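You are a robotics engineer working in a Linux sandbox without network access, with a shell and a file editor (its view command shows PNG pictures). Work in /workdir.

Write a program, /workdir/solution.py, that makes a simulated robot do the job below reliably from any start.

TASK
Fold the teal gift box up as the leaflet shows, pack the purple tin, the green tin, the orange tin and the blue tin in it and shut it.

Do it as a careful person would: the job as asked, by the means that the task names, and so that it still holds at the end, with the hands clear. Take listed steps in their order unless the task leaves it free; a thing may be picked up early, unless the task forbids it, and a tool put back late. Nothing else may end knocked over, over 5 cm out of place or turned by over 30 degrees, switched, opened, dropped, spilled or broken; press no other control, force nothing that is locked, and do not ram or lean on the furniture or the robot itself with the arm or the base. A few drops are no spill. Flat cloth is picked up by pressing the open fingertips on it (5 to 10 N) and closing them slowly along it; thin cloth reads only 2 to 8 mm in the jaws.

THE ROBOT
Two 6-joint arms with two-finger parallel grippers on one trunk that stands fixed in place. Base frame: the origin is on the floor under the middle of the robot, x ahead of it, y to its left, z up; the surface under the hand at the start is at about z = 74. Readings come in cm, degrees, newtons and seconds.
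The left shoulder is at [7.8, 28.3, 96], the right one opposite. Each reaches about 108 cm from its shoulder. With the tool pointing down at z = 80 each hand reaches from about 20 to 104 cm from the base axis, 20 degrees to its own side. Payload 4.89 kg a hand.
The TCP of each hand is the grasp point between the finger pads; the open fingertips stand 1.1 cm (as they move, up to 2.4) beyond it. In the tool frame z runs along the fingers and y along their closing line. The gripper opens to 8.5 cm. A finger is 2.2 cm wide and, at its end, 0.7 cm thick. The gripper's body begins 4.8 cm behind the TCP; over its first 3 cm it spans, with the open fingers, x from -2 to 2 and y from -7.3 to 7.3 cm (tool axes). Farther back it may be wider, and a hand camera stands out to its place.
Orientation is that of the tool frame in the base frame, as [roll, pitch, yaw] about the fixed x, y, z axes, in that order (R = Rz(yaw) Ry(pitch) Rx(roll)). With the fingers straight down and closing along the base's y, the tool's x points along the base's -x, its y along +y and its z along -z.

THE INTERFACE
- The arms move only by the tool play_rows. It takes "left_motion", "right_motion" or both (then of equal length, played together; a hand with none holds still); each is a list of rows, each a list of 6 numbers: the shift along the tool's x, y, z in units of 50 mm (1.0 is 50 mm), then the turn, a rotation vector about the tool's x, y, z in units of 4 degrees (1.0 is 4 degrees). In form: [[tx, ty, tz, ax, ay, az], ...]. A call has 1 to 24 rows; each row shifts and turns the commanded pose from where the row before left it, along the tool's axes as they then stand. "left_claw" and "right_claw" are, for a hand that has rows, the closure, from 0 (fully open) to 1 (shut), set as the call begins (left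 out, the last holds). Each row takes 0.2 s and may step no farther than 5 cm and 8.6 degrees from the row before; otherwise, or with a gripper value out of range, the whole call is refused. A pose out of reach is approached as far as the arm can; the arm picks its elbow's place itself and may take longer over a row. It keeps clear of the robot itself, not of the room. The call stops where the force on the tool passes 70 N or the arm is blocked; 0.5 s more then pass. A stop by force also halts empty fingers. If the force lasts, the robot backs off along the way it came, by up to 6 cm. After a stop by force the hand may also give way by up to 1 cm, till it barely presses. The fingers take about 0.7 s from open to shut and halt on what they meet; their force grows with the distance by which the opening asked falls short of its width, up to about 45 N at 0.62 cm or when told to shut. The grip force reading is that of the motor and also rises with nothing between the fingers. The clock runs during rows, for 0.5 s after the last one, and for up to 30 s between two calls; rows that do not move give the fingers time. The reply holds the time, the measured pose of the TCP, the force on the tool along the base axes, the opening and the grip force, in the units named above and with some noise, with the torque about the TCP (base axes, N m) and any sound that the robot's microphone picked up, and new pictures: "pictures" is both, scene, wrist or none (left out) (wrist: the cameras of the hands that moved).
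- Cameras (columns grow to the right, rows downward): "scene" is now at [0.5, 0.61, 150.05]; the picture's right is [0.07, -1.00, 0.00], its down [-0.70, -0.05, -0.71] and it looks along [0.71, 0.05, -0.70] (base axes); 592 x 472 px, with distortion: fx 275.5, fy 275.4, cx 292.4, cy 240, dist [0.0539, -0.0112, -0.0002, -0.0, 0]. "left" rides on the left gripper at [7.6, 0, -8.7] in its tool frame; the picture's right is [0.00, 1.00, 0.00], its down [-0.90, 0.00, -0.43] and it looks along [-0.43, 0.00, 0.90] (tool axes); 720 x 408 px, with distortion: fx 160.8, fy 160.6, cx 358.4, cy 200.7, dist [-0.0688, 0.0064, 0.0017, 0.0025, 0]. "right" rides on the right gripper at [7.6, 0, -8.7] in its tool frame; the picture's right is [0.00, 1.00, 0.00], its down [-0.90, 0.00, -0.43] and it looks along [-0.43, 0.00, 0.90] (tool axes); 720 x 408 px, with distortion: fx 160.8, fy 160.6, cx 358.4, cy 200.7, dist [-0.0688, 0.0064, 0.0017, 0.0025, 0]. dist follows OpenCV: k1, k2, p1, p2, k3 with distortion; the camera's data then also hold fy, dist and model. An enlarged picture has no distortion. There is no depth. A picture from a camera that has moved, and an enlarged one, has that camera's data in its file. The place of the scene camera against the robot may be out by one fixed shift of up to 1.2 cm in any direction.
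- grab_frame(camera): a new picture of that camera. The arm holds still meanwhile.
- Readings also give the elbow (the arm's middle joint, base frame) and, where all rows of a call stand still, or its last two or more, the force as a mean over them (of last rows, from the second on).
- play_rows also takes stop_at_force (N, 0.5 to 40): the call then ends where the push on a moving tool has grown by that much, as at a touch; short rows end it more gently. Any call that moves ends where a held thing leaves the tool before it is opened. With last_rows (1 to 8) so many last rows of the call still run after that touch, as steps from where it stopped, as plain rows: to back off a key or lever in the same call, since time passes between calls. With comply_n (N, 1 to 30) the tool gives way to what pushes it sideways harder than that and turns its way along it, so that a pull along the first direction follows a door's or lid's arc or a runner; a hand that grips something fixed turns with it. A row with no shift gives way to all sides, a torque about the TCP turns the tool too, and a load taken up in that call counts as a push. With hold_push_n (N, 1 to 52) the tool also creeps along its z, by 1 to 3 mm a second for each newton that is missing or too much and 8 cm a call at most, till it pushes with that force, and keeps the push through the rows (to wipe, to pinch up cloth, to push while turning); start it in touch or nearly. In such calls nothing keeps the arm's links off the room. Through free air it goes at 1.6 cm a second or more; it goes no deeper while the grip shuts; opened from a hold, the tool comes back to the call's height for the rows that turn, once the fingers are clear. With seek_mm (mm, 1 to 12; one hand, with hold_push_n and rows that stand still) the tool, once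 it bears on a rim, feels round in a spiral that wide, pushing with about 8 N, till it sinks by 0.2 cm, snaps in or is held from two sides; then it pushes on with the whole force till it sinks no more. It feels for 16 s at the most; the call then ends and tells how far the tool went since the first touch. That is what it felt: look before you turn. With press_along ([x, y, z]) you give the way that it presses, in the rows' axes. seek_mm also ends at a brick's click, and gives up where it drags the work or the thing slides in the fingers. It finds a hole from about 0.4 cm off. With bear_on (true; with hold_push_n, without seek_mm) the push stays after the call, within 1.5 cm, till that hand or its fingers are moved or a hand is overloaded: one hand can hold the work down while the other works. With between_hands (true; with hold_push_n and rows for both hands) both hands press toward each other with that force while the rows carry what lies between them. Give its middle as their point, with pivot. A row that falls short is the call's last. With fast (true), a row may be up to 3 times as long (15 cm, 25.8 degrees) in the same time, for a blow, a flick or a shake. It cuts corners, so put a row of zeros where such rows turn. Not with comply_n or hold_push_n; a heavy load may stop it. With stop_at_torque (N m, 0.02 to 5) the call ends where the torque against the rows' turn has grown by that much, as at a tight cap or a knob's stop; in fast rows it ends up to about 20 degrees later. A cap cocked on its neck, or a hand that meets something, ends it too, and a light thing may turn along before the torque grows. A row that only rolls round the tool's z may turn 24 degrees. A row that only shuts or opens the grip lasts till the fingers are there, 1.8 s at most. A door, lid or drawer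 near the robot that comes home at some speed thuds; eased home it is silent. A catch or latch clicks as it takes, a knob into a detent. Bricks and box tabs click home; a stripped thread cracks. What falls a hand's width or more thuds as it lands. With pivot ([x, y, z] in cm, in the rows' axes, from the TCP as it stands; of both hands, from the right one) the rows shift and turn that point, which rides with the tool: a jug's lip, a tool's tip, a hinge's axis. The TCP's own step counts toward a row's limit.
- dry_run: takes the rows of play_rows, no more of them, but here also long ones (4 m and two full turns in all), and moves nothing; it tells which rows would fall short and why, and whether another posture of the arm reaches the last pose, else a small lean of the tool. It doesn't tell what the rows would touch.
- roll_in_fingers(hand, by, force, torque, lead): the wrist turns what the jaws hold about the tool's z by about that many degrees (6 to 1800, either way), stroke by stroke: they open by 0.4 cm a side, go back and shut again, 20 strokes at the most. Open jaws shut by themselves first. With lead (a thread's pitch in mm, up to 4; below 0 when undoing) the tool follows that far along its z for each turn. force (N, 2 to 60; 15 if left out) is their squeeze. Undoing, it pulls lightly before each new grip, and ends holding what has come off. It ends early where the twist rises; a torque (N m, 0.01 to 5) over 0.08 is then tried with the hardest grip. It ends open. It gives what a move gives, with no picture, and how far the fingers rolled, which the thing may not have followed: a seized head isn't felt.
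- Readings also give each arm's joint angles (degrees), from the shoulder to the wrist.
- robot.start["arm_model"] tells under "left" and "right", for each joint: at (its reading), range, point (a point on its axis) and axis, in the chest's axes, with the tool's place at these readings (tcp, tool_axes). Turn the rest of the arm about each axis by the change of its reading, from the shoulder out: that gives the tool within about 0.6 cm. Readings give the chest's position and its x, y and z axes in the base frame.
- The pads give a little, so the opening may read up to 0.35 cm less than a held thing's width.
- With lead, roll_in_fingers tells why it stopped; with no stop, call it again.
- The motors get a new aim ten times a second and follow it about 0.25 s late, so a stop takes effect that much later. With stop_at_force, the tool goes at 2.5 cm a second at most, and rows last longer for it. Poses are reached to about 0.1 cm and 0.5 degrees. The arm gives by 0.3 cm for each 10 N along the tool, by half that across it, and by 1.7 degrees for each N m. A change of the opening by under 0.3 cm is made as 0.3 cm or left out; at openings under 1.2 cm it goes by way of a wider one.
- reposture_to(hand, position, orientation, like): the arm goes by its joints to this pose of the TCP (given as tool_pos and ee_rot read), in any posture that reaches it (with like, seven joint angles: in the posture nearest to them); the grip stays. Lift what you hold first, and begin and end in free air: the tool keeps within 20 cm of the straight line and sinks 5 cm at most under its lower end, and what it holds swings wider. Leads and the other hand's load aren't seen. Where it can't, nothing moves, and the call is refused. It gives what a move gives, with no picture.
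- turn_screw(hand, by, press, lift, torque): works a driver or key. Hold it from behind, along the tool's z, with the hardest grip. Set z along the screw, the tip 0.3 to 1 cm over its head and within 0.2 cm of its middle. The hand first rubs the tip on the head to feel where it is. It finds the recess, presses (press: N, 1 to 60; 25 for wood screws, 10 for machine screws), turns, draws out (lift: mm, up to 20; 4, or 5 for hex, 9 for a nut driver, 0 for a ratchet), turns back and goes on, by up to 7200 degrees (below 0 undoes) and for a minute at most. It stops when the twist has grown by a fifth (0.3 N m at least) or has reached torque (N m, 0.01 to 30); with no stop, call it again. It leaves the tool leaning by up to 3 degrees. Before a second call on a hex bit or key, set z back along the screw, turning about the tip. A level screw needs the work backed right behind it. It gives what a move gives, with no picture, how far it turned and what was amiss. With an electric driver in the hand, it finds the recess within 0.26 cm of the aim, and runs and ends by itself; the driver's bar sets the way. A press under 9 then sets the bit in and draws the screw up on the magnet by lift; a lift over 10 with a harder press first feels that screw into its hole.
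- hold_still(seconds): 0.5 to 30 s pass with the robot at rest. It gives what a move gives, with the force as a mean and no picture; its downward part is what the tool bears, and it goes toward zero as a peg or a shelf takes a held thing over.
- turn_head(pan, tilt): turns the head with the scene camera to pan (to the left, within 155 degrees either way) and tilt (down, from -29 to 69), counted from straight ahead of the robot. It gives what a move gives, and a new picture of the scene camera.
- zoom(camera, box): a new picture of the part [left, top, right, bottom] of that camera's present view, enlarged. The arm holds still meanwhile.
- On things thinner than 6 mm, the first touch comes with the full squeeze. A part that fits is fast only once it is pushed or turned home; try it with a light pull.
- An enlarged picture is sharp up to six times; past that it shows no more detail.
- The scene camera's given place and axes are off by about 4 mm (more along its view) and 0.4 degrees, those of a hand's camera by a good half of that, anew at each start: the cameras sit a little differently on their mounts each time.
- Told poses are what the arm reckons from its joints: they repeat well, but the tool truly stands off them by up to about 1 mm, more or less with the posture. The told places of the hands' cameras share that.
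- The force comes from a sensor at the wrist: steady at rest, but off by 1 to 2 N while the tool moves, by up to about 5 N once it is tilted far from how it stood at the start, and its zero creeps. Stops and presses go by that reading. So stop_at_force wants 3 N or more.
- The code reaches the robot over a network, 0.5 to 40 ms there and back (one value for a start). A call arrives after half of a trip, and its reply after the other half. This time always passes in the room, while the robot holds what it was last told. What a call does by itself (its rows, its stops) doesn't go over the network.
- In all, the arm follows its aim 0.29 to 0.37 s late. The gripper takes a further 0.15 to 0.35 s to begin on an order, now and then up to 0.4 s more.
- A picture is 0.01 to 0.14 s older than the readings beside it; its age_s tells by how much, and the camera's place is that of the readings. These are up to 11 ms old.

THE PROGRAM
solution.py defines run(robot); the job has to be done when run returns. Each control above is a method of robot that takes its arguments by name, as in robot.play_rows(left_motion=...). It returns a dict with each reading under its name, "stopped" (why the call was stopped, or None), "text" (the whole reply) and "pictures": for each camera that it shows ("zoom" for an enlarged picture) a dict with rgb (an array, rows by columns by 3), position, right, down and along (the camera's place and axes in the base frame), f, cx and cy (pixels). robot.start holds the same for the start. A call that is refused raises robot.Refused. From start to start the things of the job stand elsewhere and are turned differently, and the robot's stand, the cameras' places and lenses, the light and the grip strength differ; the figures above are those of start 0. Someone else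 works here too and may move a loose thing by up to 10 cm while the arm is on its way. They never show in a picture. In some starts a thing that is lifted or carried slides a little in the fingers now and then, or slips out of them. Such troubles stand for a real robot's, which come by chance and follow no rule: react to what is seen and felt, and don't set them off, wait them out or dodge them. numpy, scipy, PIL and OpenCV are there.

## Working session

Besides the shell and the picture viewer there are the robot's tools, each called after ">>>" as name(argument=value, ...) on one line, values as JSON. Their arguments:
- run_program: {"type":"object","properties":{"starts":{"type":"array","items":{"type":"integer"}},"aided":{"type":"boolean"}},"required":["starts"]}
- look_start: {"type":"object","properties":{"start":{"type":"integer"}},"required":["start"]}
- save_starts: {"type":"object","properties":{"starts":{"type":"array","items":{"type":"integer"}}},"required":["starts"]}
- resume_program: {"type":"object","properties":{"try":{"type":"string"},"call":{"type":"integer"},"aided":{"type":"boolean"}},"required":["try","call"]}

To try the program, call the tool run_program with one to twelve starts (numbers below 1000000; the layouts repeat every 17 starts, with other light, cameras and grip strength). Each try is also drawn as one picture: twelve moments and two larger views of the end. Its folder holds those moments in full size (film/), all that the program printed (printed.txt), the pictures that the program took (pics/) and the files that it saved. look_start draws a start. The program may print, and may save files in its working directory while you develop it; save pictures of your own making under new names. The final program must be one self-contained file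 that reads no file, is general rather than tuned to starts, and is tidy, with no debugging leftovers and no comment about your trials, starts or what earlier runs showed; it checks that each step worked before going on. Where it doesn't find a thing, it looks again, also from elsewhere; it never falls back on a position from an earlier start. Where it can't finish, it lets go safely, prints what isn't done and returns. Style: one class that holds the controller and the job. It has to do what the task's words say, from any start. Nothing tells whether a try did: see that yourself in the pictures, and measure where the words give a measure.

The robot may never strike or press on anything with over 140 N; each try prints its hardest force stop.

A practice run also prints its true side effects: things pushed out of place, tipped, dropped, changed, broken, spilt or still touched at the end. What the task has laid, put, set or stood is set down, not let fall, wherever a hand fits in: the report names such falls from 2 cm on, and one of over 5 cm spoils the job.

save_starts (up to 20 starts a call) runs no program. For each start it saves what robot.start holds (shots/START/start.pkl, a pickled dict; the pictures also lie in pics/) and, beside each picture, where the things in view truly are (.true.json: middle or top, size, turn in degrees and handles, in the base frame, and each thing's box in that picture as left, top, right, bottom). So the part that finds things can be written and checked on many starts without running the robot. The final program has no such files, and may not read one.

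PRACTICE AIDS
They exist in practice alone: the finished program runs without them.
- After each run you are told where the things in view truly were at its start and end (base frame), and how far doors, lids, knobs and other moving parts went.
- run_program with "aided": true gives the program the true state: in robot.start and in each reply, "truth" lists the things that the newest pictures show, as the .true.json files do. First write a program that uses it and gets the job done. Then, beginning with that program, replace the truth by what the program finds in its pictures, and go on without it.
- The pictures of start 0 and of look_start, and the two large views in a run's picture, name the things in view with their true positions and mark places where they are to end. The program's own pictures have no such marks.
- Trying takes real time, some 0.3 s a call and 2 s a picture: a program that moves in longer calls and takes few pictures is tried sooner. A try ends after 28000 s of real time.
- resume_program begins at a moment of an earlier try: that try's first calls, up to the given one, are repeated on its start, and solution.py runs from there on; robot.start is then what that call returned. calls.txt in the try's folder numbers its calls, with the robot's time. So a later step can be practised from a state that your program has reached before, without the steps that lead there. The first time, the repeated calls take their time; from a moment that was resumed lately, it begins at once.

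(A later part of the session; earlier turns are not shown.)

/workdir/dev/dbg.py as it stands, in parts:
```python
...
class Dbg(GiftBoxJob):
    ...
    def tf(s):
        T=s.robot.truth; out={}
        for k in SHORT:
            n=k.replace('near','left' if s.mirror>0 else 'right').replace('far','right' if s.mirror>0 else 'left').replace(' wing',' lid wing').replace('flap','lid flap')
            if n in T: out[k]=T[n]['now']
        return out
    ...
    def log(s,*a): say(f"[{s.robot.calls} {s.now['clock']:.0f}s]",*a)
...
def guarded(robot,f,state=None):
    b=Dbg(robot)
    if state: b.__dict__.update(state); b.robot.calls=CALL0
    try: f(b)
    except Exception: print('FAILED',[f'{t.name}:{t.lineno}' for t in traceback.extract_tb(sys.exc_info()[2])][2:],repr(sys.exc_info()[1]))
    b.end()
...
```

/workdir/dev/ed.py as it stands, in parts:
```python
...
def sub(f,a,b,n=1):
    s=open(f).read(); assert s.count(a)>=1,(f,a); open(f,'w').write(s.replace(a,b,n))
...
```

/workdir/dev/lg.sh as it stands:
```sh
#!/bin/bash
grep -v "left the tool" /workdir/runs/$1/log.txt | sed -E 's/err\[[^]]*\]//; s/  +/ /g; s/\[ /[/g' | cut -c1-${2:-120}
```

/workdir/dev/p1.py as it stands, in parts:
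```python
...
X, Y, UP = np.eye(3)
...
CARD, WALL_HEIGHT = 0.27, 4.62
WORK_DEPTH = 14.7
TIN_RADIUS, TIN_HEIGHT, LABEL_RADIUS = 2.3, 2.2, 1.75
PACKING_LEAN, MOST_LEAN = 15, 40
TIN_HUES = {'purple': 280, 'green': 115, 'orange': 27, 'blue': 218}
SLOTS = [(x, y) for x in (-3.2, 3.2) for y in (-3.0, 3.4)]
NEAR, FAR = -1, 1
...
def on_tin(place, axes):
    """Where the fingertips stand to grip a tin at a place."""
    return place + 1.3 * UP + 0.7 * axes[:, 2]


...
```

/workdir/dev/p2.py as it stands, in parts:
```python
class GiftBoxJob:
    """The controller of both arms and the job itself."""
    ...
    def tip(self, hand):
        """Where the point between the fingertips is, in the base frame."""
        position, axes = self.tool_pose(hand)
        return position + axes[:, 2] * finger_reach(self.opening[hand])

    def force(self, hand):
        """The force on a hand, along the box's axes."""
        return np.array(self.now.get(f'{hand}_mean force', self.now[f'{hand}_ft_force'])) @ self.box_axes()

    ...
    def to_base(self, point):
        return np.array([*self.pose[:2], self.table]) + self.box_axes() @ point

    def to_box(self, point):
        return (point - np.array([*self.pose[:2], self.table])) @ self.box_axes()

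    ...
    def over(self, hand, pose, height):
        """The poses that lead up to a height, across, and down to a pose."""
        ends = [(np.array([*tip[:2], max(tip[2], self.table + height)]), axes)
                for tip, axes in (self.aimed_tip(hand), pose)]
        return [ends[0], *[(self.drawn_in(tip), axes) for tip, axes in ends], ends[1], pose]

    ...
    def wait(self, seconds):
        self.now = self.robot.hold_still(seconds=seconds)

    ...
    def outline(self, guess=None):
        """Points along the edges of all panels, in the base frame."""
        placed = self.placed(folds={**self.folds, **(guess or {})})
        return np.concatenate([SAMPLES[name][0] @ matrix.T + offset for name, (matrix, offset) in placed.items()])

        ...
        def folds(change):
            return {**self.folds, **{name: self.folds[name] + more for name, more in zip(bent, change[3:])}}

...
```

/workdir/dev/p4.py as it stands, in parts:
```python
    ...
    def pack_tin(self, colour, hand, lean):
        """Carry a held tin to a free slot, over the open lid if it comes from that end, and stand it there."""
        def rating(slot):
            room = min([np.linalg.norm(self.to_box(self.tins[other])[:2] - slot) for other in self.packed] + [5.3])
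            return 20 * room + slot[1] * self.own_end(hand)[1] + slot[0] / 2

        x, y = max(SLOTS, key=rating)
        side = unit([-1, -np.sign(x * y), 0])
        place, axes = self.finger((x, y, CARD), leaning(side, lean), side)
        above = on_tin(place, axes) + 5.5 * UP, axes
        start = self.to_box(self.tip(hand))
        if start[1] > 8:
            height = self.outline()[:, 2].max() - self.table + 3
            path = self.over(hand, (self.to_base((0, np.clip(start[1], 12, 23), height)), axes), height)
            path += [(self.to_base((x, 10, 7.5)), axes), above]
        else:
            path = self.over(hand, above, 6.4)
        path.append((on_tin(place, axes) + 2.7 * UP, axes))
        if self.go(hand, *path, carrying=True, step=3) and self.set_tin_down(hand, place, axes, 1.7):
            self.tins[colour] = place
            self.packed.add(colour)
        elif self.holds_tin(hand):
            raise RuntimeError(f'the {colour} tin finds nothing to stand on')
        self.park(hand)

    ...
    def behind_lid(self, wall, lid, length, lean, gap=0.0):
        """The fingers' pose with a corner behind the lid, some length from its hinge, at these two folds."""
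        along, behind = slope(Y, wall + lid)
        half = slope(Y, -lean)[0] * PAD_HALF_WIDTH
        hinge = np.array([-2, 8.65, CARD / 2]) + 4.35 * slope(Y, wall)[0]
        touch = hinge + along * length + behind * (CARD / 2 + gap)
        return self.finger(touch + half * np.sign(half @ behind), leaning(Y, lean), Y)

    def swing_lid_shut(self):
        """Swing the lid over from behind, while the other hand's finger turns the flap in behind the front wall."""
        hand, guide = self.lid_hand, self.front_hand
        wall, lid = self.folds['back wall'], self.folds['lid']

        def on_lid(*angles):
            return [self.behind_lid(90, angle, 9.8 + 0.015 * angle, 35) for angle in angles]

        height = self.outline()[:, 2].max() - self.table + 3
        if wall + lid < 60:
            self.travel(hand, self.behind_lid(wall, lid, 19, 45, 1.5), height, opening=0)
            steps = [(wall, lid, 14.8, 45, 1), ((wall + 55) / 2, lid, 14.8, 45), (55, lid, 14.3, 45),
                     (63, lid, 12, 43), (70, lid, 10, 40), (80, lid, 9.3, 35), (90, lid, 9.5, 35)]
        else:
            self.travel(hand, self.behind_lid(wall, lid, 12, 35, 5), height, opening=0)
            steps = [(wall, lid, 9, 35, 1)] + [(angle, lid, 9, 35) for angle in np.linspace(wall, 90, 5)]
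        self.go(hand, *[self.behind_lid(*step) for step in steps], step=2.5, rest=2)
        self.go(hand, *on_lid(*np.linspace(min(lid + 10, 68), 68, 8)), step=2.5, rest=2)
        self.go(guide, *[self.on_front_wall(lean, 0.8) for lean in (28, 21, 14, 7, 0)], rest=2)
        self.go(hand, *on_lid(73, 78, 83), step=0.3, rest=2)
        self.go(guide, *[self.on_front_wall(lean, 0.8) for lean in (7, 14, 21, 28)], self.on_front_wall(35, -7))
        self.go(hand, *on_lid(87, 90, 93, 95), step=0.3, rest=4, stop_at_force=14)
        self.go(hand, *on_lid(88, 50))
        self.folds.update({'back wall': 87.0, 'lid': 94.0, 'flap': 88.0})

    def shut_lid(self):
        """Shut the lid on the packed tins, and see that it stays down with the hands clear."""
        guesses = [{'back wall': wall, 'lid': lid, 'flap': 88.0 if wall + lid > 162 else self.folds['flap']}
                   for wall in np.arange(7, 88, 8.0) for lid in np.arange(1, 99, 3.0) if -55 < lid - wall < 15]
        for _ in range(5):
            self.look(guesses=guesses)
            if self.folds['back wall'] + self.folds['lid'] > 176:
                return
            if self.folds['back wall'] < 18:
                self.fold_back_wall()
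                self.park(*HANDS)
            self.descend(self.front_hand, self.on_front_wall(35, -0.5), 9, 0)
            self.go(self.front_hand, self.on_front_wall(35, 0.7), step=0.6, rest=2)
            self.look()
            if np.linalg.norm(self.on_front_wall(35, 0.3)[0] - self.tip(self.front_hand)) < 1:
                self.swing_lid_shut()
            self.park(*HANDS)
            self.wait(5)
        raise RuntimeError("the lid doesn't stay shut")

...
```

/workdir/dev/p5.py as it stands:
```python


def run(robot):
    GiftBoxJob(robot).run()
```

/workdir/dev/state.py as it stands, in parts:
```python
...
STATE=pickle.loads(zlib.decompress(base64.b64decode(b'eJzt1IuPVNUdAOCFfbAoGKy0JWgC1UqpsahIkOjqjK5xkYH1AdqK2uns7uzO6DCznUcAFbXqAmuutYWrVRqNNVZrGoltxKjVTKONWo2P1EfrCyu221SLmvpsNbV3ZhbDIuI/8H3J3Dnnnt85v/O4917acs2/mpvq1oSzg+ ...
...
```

>>> resume_program(try="097_start308", call=268, aided=true)

```text
start 308: the program ran to its end; ended at 577 s after 2 calls; force stops 0; side effects: wj tin purple is still touched; picture: runs/099_start308/film.png
truly, at the start (base frame, cm): teal gift box middle [74.0, -7.3, 74.1], turned -22.0 degrees; purple tin middle [88.2, -24.9, 75.1], turned -138.0 degrees; teal gift box inside top [74.0, -7.1, 74.3], turned -22.0 degrees; green tin middle [65.0, 29.0, 75.1], turned 8.0 degrees; orange tin middle [77.4, -37.9, 75.1], turned -88.0 degrees; blue tin middle [74.0, 30.8, 75.1], turned 146.0 degrees; teal gift box left lid wing middle [73.4, 16.1, 74.1], turned to 0.0 degrees (shut 90.0, open 0.0); teal gift box inner wall middle [68.0, -21.9, 74.1], turned to 0.0 degrees (shut 90.0, open 0.0); teal gift box left back ear middle [68.5, 6.6, 74.1], turned to 0.0 degrees (shut 90.0, open 0.0);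 teal gift box lid flap middle [85.6, 21.4, 74.1], turned to 0.0 degrees (shut 90.0, open 0.0); teal gift box lid middle [81.9, 12.3, 74.1], turned to 0.0 degrees (shut 90.0, open 0.0); teal gift box wall top middle [68.9, -19.6, 74.1], turned to 0.0 degrees (shut 90.0, open 0.0); teal gift box right front ear middle [79.3, -21.4, 74.1], turned to -0.0 degrees (shut 90.0, open 0.0); teal gift box front wall middle [69.9, -17.3, 74.1], turned to -0.0 degrees (shut 90.0, open 0.0); teal gift box back wall middle [78.0, 2.8, 74.1], turned to -0.0 degrees (shut 90.0, open 0.0); teal gift box left front ear middle [60.3, -13.6, 74.1], turned to -0.0 degrees (shut 90.0, open 0.0)
truly, at the end (base frame, cm): teal gift box middle [68.6, 1.3, 74.1], turned 4.0 degrees; purple tin middle [74.6, -10.2, 76.5], turned 167.0 degrees; teal gift box inside top [68.6, 1.5, 74.3], turned 4.0 degrees; green tin middle [65.8, 35.0, 75.1], turned 13.0 degrees; orange tin middle [77.4, -37.9, 75.1], turned -88.0 degrees; blue tin middle [83.9, 31.2, 75.1], turned 163.0 degrees; teal gift box wall top middle [69.1, -7.0, 78.5], turned to 90.0 degrees (shut 90.0, open 0.0); teal gift box front wall middle [69.1, -7.4, 76.3], turned to 89.3 degrees (shut 90.0, open 0.0); teal gift box inner wall middle [69.1, -6.7, 76.3], turned to 89.0 degrees (shut 90.0, open 0.0); teal gift box right side middle [76.7, 1.8, 76.3], turned to 89.2 degrees (shut 90.0, open 0.0); teal gift box left side middle [60.4, 0.8, 76.3], turned to 89.2 degrees (shut 90.0, open 0.0); teal gift box right back ear middle [73.8, 10.2, 76.3], turned to 84.8 degrees (shut 90.0, open 0.0); teal gift box left back ear middle [62.3, 9.4, 76.3], turned to 85.7 degrees (shut 90.0, open 0.0); teal gift box back wall middle [67.9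, 11.8, 75.3], turned to 32.6 degrees (shut 90.0, open 0.0); teal gift box right lid wing middle [74.9, 20.3, 82.3], turned to 96.9 degrees (shut 90.0, open 0.0); teal gift box lid middle [67.3, 20.5, 80.8], turned to -0.7 degrees (shut 90.0, open 0.0)
truly, parts that move: teal gift box left lid wing turns from 90 (shut) to 0 (open) degrees: 0 at the start, 0 to 93.8 on the way, 93.8 at the end; teal gift box inner wall turns from 90 (shut) to 0 (open) degrees: 0 at the start, 0 to 89 on the way, 89 at the end; teal gift box left back ear turns from 90 (shut) to 0 (open) degrees: 0 at the start, 0 to 85.9 on the way, 85.7 at the end; teal gift box lid flap turns from 90 (shut) to 0 (open) degrees: 0 at the start, 0 to 0 on the way, 0 at the end; teal gift box lid turns from 90 (shut) to 0 (open) degrees: 0 at the start, -0.7 to 0 on the way, -0.7 at the end; teal gift box wall top turns from 90 (shut) to 0 (open) degrees: 0 at the start, 0 to 90.2 on the way, 90 at the end; teal gift box right front ear turns from 90 (shut) to 0 (open) degrees: -0 at the start, -0 to -0 on the way, -0 at the end; teal gift box front wall turns from 90 (shut) to 0 (open) degrees: -0 at the start, -0 to 89.3 on the way, 89.3 at the end
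clock: 576.8
left_tool_pos: [41.99, 58.03, 104.2]
left_ee_rot: [179.9, 0.1, 180.0]
left_ft_force: [-0.3, -0.2, 0.1]
left_torque: [0.05, -0.05, 0.01]
left_width: 3.39
left_finger_force: 0.0
left_joint angles: [-43.9, -15.4, 0.0, 118.0, 102.8, 90.0, -43.9]
left_elbow: [-1.58, 33.7, 136.99]
right_tool_pos: [74.31, -9.96, 79.76]
right_ee_rot: [-180.0, 14.8, 133.8]
right_ft_force: [0.7, -0.4, -1.2]
right_torque: [-0.01, 0.11, 0.02]
right_width: 4.49
right_finger_force: 18.5
right_joint angles: [19.2, 46.7, 0.0, 79.5, 132.4, 103.5, 64.7]
right_elbow: [34.98, -31.19, 125.22]
right joints allow a turn about the tool's z of: [110.0, -240.0]
chest position: [-0.01, -0.0, 95.98]
chest axes: [[1.0, 0.0, 0.0001], [0.0, 1.0, 0.0], [-0.0001, 0.0, 1.0]]
head pan, tilt: [0.0, 45.1]
teal gift box [68.6, 1.3, 74.1] 4.0
purple tin [74.6, -10.2, 76.5] 167.0
```

```bash
cd /workdir
mkdir -p dev/old/v5 && cp dev/p?.py dev/old/v5/; cd dev; cat ed.py st.py rfull.py; grep -n "6\.4\|5\.5 \* UP\|4\.5, \*\|\+ 3$\|+ 3\]" p?.py; ls ../runs/096_start224/ | tr '\n' ' '; ./lg.sh 096_start224 | tail -8; grep -h "look" ../runs/09[126]*/log.txt | grep "BW8\|BW9" | awk '{print $(NF-3),$(NF-2),$(NF-1),$NF}' | tr '\n' ';'
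```

```text
import re
def sub(f,a,b,n=1):
    s=open(f).read(); assert s.count(a)>=1,(f,a); open(f,'w').write(s.replace(a,b,n))
def between(f,a,b,new):
    s=open(f).read(); i=s.index(a); j=s.index(b,i) if b else len(s); open(f,'w').write(s[:i]+new+s[j:])
import sys,pickle,base64,zlib,glob,numpy as np
st=pickle.load(open(f'/workdir/runs/{sys.argv[1]}/state{sys.argv[2]}.pkl','rb'))
st['scene']={k:v for k,v in st['scene'].items() if k!='truth'}
st['scene']['rgb']=np.zeros((472,592,3),np.uint8)
open('/workdir/dev/state.py','w').write(f"import base64,zlib\nSTATE=pickle.loads(zlib.decompress(base64.b64decode({base64.b64encode(zlib.compress(pickle.dumps(st)))!r})))\nCALL0={sys.argv[2]}\n")
def _play(s,**a):
    fr=sys._getframe(1); n=[]
    while fr: n.append(fr.f_code.co_name); fr=fr.f_back
    return GiftBoxJob.play(s,**a,pictures='scene' if 'roll_inner_wall' in n and s.to_box(s.tip(s.front_hand))[2]<1.8 else 'none')
Dbg.play=_play
def run(robot):
    def f(b):
        b.verbose=('raise_front','roll_inner_wall')
        b.run()
    guarded(robot,f)
p1.py:181:    return float(np.interp(opening, [0, 2.12, 4.23, 6.44, 8.53], [2.36, 2.38, 2.19, 1.77, 1.1]))
p3.py:192:        return max([4.5, *(outline[gaps < 9, 2] - self.table + 3)])
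p4.py:244:        above = on_tin(place, axes) + 5.5 * UP, axes
p4.py:247:            height = self.outline()[:, 2].max() - self.table + 3
p4.py:251:            path = self.over(hand, above, 6.4)
p4.py:300:        height = self.outline()[:, 2].max() - self.table + 3
calls.txt film film.png log.txt looks.pkl pics printed.txt solution.py state125.pkl state147.pkl state154.pkl state160.pkl state166.pkl state17.pkl state173.pkl state187.pkl state202.pkl state215.pkl state222.pkl state232.pkl state235.pkl state253.pkl state272.pkl state290.pkl state30.pkl state312.pkl state313.pkl state317.pkl state328.pkl state39.pkl state56.pkl state71.pkl state77.pkl state83.pkl [312 655s] << pack_tins True
[313 655s] look [71.86 -7.07 88.77] s0.90 fl48/48 BW34/35 lid-0/-0
[317 665s] look [71.85 -7.05 88.81] s0.91 
[327 698s] held 5 F [-1.00 0.33 -0.04] nBe89 nW94 fl84 BW87 lid95
[328 698s] look [71.81 -6.87 89.25] s0.84 fl88/84 BW85/87 lid95/95
[328 698s] << shut_lid True
[328 698s] scores ps0.61 gs0.68 os0.77 bs0.66 ps0.66 gs0.72 os0.79 bs0.72 ps0.66 gs0.72 os0.79 bs0.4 bs0.24 bs0.29
[328 698s] end nS90 fS90 nFe90 fFe90 FW89 WT89 IW90 nBe89 fBe86 nW94 fW94 fl84 BW87 lid95
s0.85 fl88/84 BW85/87 lid94/95;s0.86 fl88/83 BW85/87 lid94/95;s0.86 fl88/84 BW85/87 lid97/95;s0.85 fl88/84 BW85/87 lid94/95;s0.85 fl88/84 BW85/87 lid94/95;s0.84 fl88/84 BW84/87 lid95/95;s0.85 fl88/84 BW85/87 lid94/95;s0.86 fl88/84 BW85/87 lid95/95;s0.85 fl88/83 BW85/87 lid94/95;s0.85 fl88/84 BW85/87 lid95/95;s0.85 fl88/84 BW85/87 lid94/95;s0.86 fl88/84 BW85/87 lid94/95;s0.86 fl88/83 BW85/87 lid94/95;s0.87 fl88/83 BW85/87 lid94/95;s0.86 fl88/83 BW85/87 lid94/95;s0.85 fl88/83 BW85/87 lid94/95;s0.81 fl88/83 BW87/87 lid94/95;s0.84 fl88/84 BW85/87 lid95/95;s0.85 fl88/83 BW85/87 lid94/95;s0.86 fl88/83 BW85/87 lid94/95;s0.86 fl88/84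 BW85/87 lid95/95;s0.86 fl88/84 BW85/87 lid94/95;s0.84 fl88/84 BW85/87 lid95/95;s0.85 fl88/84 BW85/87 lid95/95;s0.84 fl88/84 BW85/87 lid95/95;grep: warning: stray \ before +
```

```bash
cd /workdir/dev && python3 - <<'E'
from ed import *
sub('p1.py',"TIN_RADIUS, TIN_HEIGHT, LABEL_RADIUS = 2.3, 2.2, 1.75\n","TIN_RADIUS, TIN_HEIGHT, LABEL_RADIUS = 2.3, 2.2, 1.75\n# How high over a thing the fingertips pass, so that even a tin that has slid to their very ends clears it.\nHEADROOM = 2.8\n")
sub('p3.py',"max([4.5, *(outline[gaps < 9, 2] - self.table + 3)])","max([TIN_HEIGHT, *(outline[gaps < 9, 2] - self.table)]) + HEADROOM")
sub('p4.py',"""        above = on_tin(place, axes) + 5.5 * UP, axes
""","""        low = WALL_HEIGHT + HEADROOM
        above = np.array([*on_tin(place, axes)[:2], self.table + low]), axes
""")
sub('p4.py',"""            height = self.outline()[:, 2].max() - self.table + 3
            path = self.over""","""            height = self.outline()[:, 2].max() - self.table + HEADROOM
            path = self.over""")
sub('p4.py',"self.to_base((x, 10, 7.5))","self.to_base((x, 10, low))")
sub('p4.py',"self.over(hand, above, 6.4)","self.over(hand, above, low)")
E
sed -n 234,262p p4.py
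python3 st.py 096_start224 313
cat > r.py <<'E'
def run(robot):
    def f(b):
        go=b.go
        def show(): 
            b.robot.grab_frame(camera='scene'); T=b.tf(); b.log(b.to_box(b.tip(b.lid_hand)),b.force(b.lid_hand),{k:T.get(k) for k in ('back wall','lid','flap')})
        def g(hand,*p,**k):
            if k.get('stop_at_force')==14:
                for a in (86,88,89.5,END):
                    r=go(hand,b.behind_lid(90,a,9.8+0.015*a,35),**k); show()
                return r
            return go(hand,*p,**k)
        b.go=g
        b.shut_lid(); show()
        for _ in range(4): b.wait(30); show()
    guarded(robot,f,STATE)
END=90.5
E
./mk.sh p1.py p2.py p3.py p4.py dbg.py state.py r.py
```

```text
    def pack_tin(self, colour, hand, lean):
        """Carry a held tin to a free slot, over the open lid if it comes from that end, and stand it there."""
        def rating(slot):
            room = min([np.linalg.norm(self.to_box(self.tins[other])[:2] - slot) for other in self.packed] + [5.3])
            return 20 * room + slot[1] * self.own_end(hand)[1] + slot[0] / 2

        x, y = max(SLOTS, key=rating)
        side = unit([-1, -np.sign(x * y), 0])
        place, axes = self.finger((x, y, CARD), leaning(side, lean), side)
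        low = WALL_HEIGHT + HEADROOM
        above = np.array([*on_tin(place, axes)[:2], self.table + low]), axes
        start = self.to_box(self.tip(hand))
        if start[1] > 8:
            height = self.outline()[:, 2].max() - self.table + HEADROOM
            path = self.over(hand, (self.to_base((0, np.clip(start[1], 12, 23), height)), axes), height)
            path += [(self.to_base((x, 10, low)), axes), above]
        else:
            path = self.over(hand, above, low)
        path.append((on_tin(place, axes) + 2.7 * UP, axes))
        if self.go(hand, *path, carrying=True, step=3) and self.set_tin_down(hand, place, axes, 1.7):
            self.tins[colour] = place
            self.packed.add(colour)
        elif self.holds_tin(hand):
            raise RuntimeError(f'the {colour} tin finds nothing to stand on')
        self.park(hand)

    def pack_tins(self):
        """Pack the tins one after the other, until a look shows them all in the tray, clear of its walls."""
```

>>> resume_program(try="096_start224", call=313, aided=true)

```text
start 224: the program ran to its end; ended at 655 s after 1 calls; force stops 0; side effects: none; picture: runs/100_start224/film.png
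truly, at the start (base frame, cm): teal gift box middle [71.8, -8.5, 74.1], turned -13.0 degrees; purple tin middle [61.8, -35.0, 75.1], turned 94.0 degrees; teal gift box inside top [71.8, -8.3, 74.3], turned -13.0 degrees; green tin middle [78.5, 32.1, 75.1], turned -63.0 degrees; orange tin middle [86.6, -34.6, 75.1], turned -85.0 degrees; blue tin middle [89.0, 24.0, 75.1], turned -32.0 degrees; teal gift box left lid wing middle [67.7, 14.5, 74.1], turned to 0.0 degrees (shut 90.0, open 0.0); teal gift box left back ear middle [64.3, 4.4, 74.1], turned to 0.0 degrees (shut 90.0, open 0.0); teal gift box inner wall middle [68.1, -23.8, 74.1], turned to 0.0 degrees (shut 90.0, open 0.0); teal gift box wall top middle [68.7, -21.4, 74.1], turned to -0.0 degrees (shut 90.0, open 0.0); teal gift box lid middle [76.7, 12.1, 74.1], turned to 0.0 degrees (shut 90.0, open 0.0); teal gift box lid flap middle [79.0, 21.7, 74.1], turned to 0.0 degrees (shut 90.0, open 0.0); teal gift box front wall middle [69.3, -19.0, 74.1], turned to -0.0 degrees (shut 90.0, open 0.0); teal gift box right front ear middle [79.3, -21.6, 74.1], turned to -0.0 degrees (shut 90.0, open 0.0); teal gift box back wall middle [74.3, 2.1, 74.1], turned to -0.0 degrees (shut 90.0, open 0.0); teal gift box left front ear middle [59.2, -16.8, 74.1], turned to -0.0 degrees (shut 90.0, open 0.0)
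truly, at the end (base frame, cm): teal gift box middle [71.9, -7.0, 74.1], turned -1.0 degrees; purple tin middle [75.1, -10.2, 75.4], turned 41.0 degrees; teal gift box inside top [71.9, -6.9, 74.3], turned -1.0 degrees; green tin middle [75.5, -3.6, 75.4], turned -12.0 degrees; orange tin middle [68.7, -9.9, 75.4], turned -46.0 degrees; blue tin middle [69.0, -3.9, 75.4], turned -65.0 degrees
truly, parts that move: teal gift box left lid wing turns from 90 (shut) to 0 (open) degrees: 0 at the start, 0 to 159 on the way, 93.5 at the end; teal gift box left back ear turns from 90 (shut) to 0 (open) degrees: 0 at the start, -12.7 to 148 on the way, 84.9 at the end; teal gift box inner wall turns from 90 (shut) to 0 (open) degrees: 0 at the start, 0 to 109.4 on the way, 90.1 at the end; teal gift box wall top turns from 90 (shut) to 0 (open) degrees: -0 at the start, -0 to 91.3 on the way, 88.9 at the end; teal gift box lid turns from 90 (shut) to 0 (open) degrees: 0 at the start, -0.7 to 4.5 on the way, -0.3 at the end; teal gift box lid flap turns from 90 (shut) to 0 (open) degrees: 0 at the start, 0 to 95.4 on the way, 48.2 at the end; teal gift box front wall turns from 90 (shut) to 0 (open) degrees: -0 at the start, -0.2 to 93.7 on the way, 89.3 at the end; teal gift box right front ear turns from 90 (shut) to 0 (open) degrees: -0 at the start, -20.8 to 160.8 on the way, 89.5 at the end
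FAILED ['shut_lid:1451', 'look:1557', 'save:1553'] AttributeError("Can't get local object 'run.<locals>.f.<locals>.g'")
```

```bash
cd /workdir; cat runs/100_start224/log.txt
```

```text
[314 655s] scores 
[314 655s] end 
```

```bash
cd /workdir/dev && cat > r.py <<'E'
def show(b):
    b.robot.grab_frame(camera='scene'); T=b.tf(); b.log(b.to_box(b.tip(b.lid_hand)),b.force(b.lid_hand),{k:T.get(k) for k in ('back wall','lid','flap')})
def g(b,hand,*p,**k):
    if k.get('stop_at_force')==14:
        for a in (86,88,89.5,END):
            r=GiftBoxJob.go(b,hand,b.behind_lid(90,a,9.8+0.015*a,35),**k); show(b)
        return r
    return GiftBoxJob.go(b,hand,*p,**k)
Dbg.go=g
def run(robot):
    def f(b):
        b.shut_lid(); show(b)
        for _ in range(4): b.wait(30); show(b)
    guarded(robot,f,STATE)
END=90.5
E
./mk.sh p1.py p2.py p3.py p4.py dbg.py state.py r.py
```

```text
(no output)
```

>>> resume_program(try="096_start224", call=313, aided=true)

```text
start 224: the program ran to its end; ended at 826 s after 32 calls; force stops 0; side effects: none; picture: runs/101_start224/film.png
truly, at the start (base frame, cm): teal gift box middle [71.8, -8.5, 74.1], turned -13.0 degrees; purple tin middle [61.8, -35.0, 75.1], turned 94.0 degrees; teal gift box inside top [71.8, -8.3, 74.3], turned -13.0 degrees; green tin middle [78.5, 32.1, 75.1], turned -63.0 degrees; orange tin middle [86.6, -34.6, 75.1], turned -85.0 degrees; blue tin middle [89.0, 24.0, 75.1], turned -32.0 degrees; teal gift box left lid wing middle [67.7, 14.5, 74.1], turned to 0.0 degrees (shut 90.0, open 0.0); teal gift box left back ear middle [64.3, 4.4, 74.1], turned to 0.0 degrees (shut 90.0, open 0.0); teal gift box inner wall middle [68.1, -23.8, 74.1], turned to 0.0 degrees (shut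 90.0, open 0.0); teal gift box wall top middle [68.7, -21.4, 74.1], turned to -0.0 degrees (shut 90.0, open 0.0); teal gift box lid middle [76.7, 12.1, 74.1], turned to 0.0 degrees (shut 90.0, open 0.0); teal gift box lid flap middle [79.0, 21.7, 74.1], turned to 0.0 degrees (shut 90.0, open 0.0); teal gift box front wall middle [69.3, -19.0, 74.1], turned to -0.0 degrees (shut 90.0, open 0.0); teal gift box right front ear middle [79.3, -21.6, 74.1], turned to -0.0 degrees (shut 90.0, open 0.0); teal gift box back wall middle [74.3, 2.1, 74.1], turned to -0.0 degrees (shut 90.0, open 0.0); teal gift box left front ear middle [59.2, -16.8, 74.1], turned to -0.0 degrees (shut 90.0, open 0.0)
truly, at the end (base frame, cm): teal gift box middle [71.8, -6.8, 74.1], turned -1.0 degrees; purple tin middle [75.1, -10.0, 75.4], turned 41.0 degrees; teal gift box inside top [71.8, -6.7, 74.3], turned -1.0 degrees; green tin middle [75.5, -3.3, 75.4], turned -12.0 degrees; orange tin middle [68.7, -9.7, 75.4], turned -46.0 degrees; blue tin middle [69.0, -3.7, 75.4], turned -65.0 degrees
truly, parts that move: teal gift box left lid wing turns from 90 (shut) to 0 (open) degrees: 0 at the start, 0 to 93.5 on the way, 93.5 at the end; teal gift box left back ear turns from 90 (shut) to 0 (open) degrees: 0 at the start, 0 to 89.3 on the way, 89.3 at the end; teal gift box inner wall turns from 90 (shut) to 0 (open) degrees: 0 at the start, 0 to 90.4 on the way, 90.4 at the end; teal gift box wall top turns from 90 (shut) to 0 (open) degrees: -0 at the start, -0 to 88.9 on the way, 88.7 at the end; teal gift box lid turns from 90 (shut) to 0 (open) degrees: 0 at the start, -0.3 to 92.5 on the way, 92.5 at the end; teal gift box lid flap turns from 90 (shut) to 0 (open) degrees: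 0 at the start, 0 to 94.6 on the way, 86.8 at the end; teal gift box front wall turns from 90 (shut) to 0 (open) degrees: -0 at the start, -0 to 90.7 on the way, 89.3 at the end; teal gift box right front ear turns from 90 (shut) to 0 (open) degrees: -0 at the start, -0 to -0 on the way, -0 at the end
nS89 fS89 FW89 WT89 IW90 nBe89 fBe86 nW94 fW94 fl87 BW87 lid92
```

```bash
cd /workdir; cat runs/101_start224/log.txt
```

```text
[314 655s] look [71.87 -7.06 88.75] err[-0.03 -0.06 -0.25] s0.88 fl48 BW35 lid-0
[318 665s] look [71.85 -7.05 88.81] err[-0.05 -0.05 -0.19] s0.89 
[326 685s] [-2.04 -3.33  6.08] [-0.30  0.82  1.55] {'back wall': 86.7, 'lid': 88.7, 'flap': 89.1}
[328 687s] [-2.04 -3.35  5.76] [-0.62 -0.62  2.35] {'back wall': 86.8, 'lid': 90.2, 'flap': 88.3}
[330 688s] [-2.06 -3.39  5.40] [-0.88  0.15  1.06] {'back wall': 86.9, 'lid': 91.7, 'flap': 87.4}
[332 690s] [-2.05 -3.39  5.26] [-1.02 -0.20  1.86] {'back wall': 87.0, 'lid': 92.4, 'flap': 86.8}
[336 702s] look [71.81 -6.86 89.17] err[ 0.01 -0.06  0.17] s0.86 fl88/87 BW85/87 lid94/92
[337 702s] [-30.81  64.44  27.98] [-0.94  0.26 -0.31] {'back wall': 87.0, 'lid': 92.5, 'flap': 86.8}
[339 734s] [-30.81  64.44  27.98] [-0.88  0.24 -0.35] {'back wall': 87.0, 'lid': 92.5, 'flap': 86.8}
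[341 765s] [-30.81  64.44  27.98] [-0.88  0.20 -0.41] {'back wall': 87.0, 'lid': 92.5, 'flap': 86.8}
[343 795s] [-30.81  64.44  27.98] [-0.71  0.29 -0.29] {'back wall': 87.0, 'lid': 92.5, 'flap': 86.8}
[345 826s] [-30.81  64.44  27.98] [-0.57  0.24 -0.24] {'back wall': 87.0, 'lid': 92.5, 'flap': 86.8}
[345 826s] scores 
[345 826s] end nS89 fS89 FW89 WT89 IW90 nBe89 fBe86 nW94 fW94 fl87 BW87 lid92
```

```bash
cd /workdir/dev && python3 - <<'E'
from ed import *
sub('p4.py',"on_lid(87, 90, 93, 95)","on_lid(86, 89, 91)")
sub('p4.py',"'lid': 94.0, 'flap': 88.0})","'lid': 93.0, 'flap': 88.0})")
sub('p4.py',"self.folds['lid'] > 176","self.folds['lid'] > 174")
E
./mk.sh p1.py p2.py p3.py p4.py p5.py; cd ..; diff dev/old/final_v1.py solution.py; cp solution.py dev/old/final_v2.py; awk 'length>120' solution.py
```

```text
27a28,29
> # How high over a thing the fingertips pass, so that even a tin that has slid to their very ends clears it.
> HEADROOM = 2.8
1037c1039
<         return max([4.5, *(outline[gaps < 9, 2] - self.table + 3)])
---
>         return max([TIN_HEIGHT, *(outline[gaps < 9, 2] - self.table)]) + HEADROOM
1370c1372,1373
<         above = on_tin(place, axes) + 5.5 * UP, axes
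---
>         low = WALL_HEIGHT + HEADROOM
>         above = np.array([*on_tin(place, axes)[:2], self.table + low]), axes
1373c1376
<             height = self.outline()[:, 2].max() - self.table + 3
---
>             height = self.outline()[:, 2].max() - self.table + HEADROOM
1375c1378
<             path += [(self.to_base((x, 10, 7.5)), axes), above]
---
>             path += [(self.to_base((x, 10, low)), axes), above]
1377c1380
<             path = self.over(hand, above, 6.4)
---
>             path = self.over(hand, above, low)
1439c1442
<         self.go(hand, *on_lid(87, 90, 93, 95), step=0.3, rest=4, stop_at_force=14)
---
>         self.go(hand, *on_lid(86, 89, 91), step=0.3, rest=4, stop_at_force=14)
1441c1444
<         self.folds.update({'back wall': 87.0, 'lid': 94.0, 'flap': 88.0})
---
>         self.folds.update({'back wall': 87.0, 'lid': 93.0, 'flap': 88.0})
1449c1452
<             if self.folds['back wall'] + self.folds['lid'] > 176:
---
>             if self.folds['back wall'] + self.folds['lid'] > 174:
```

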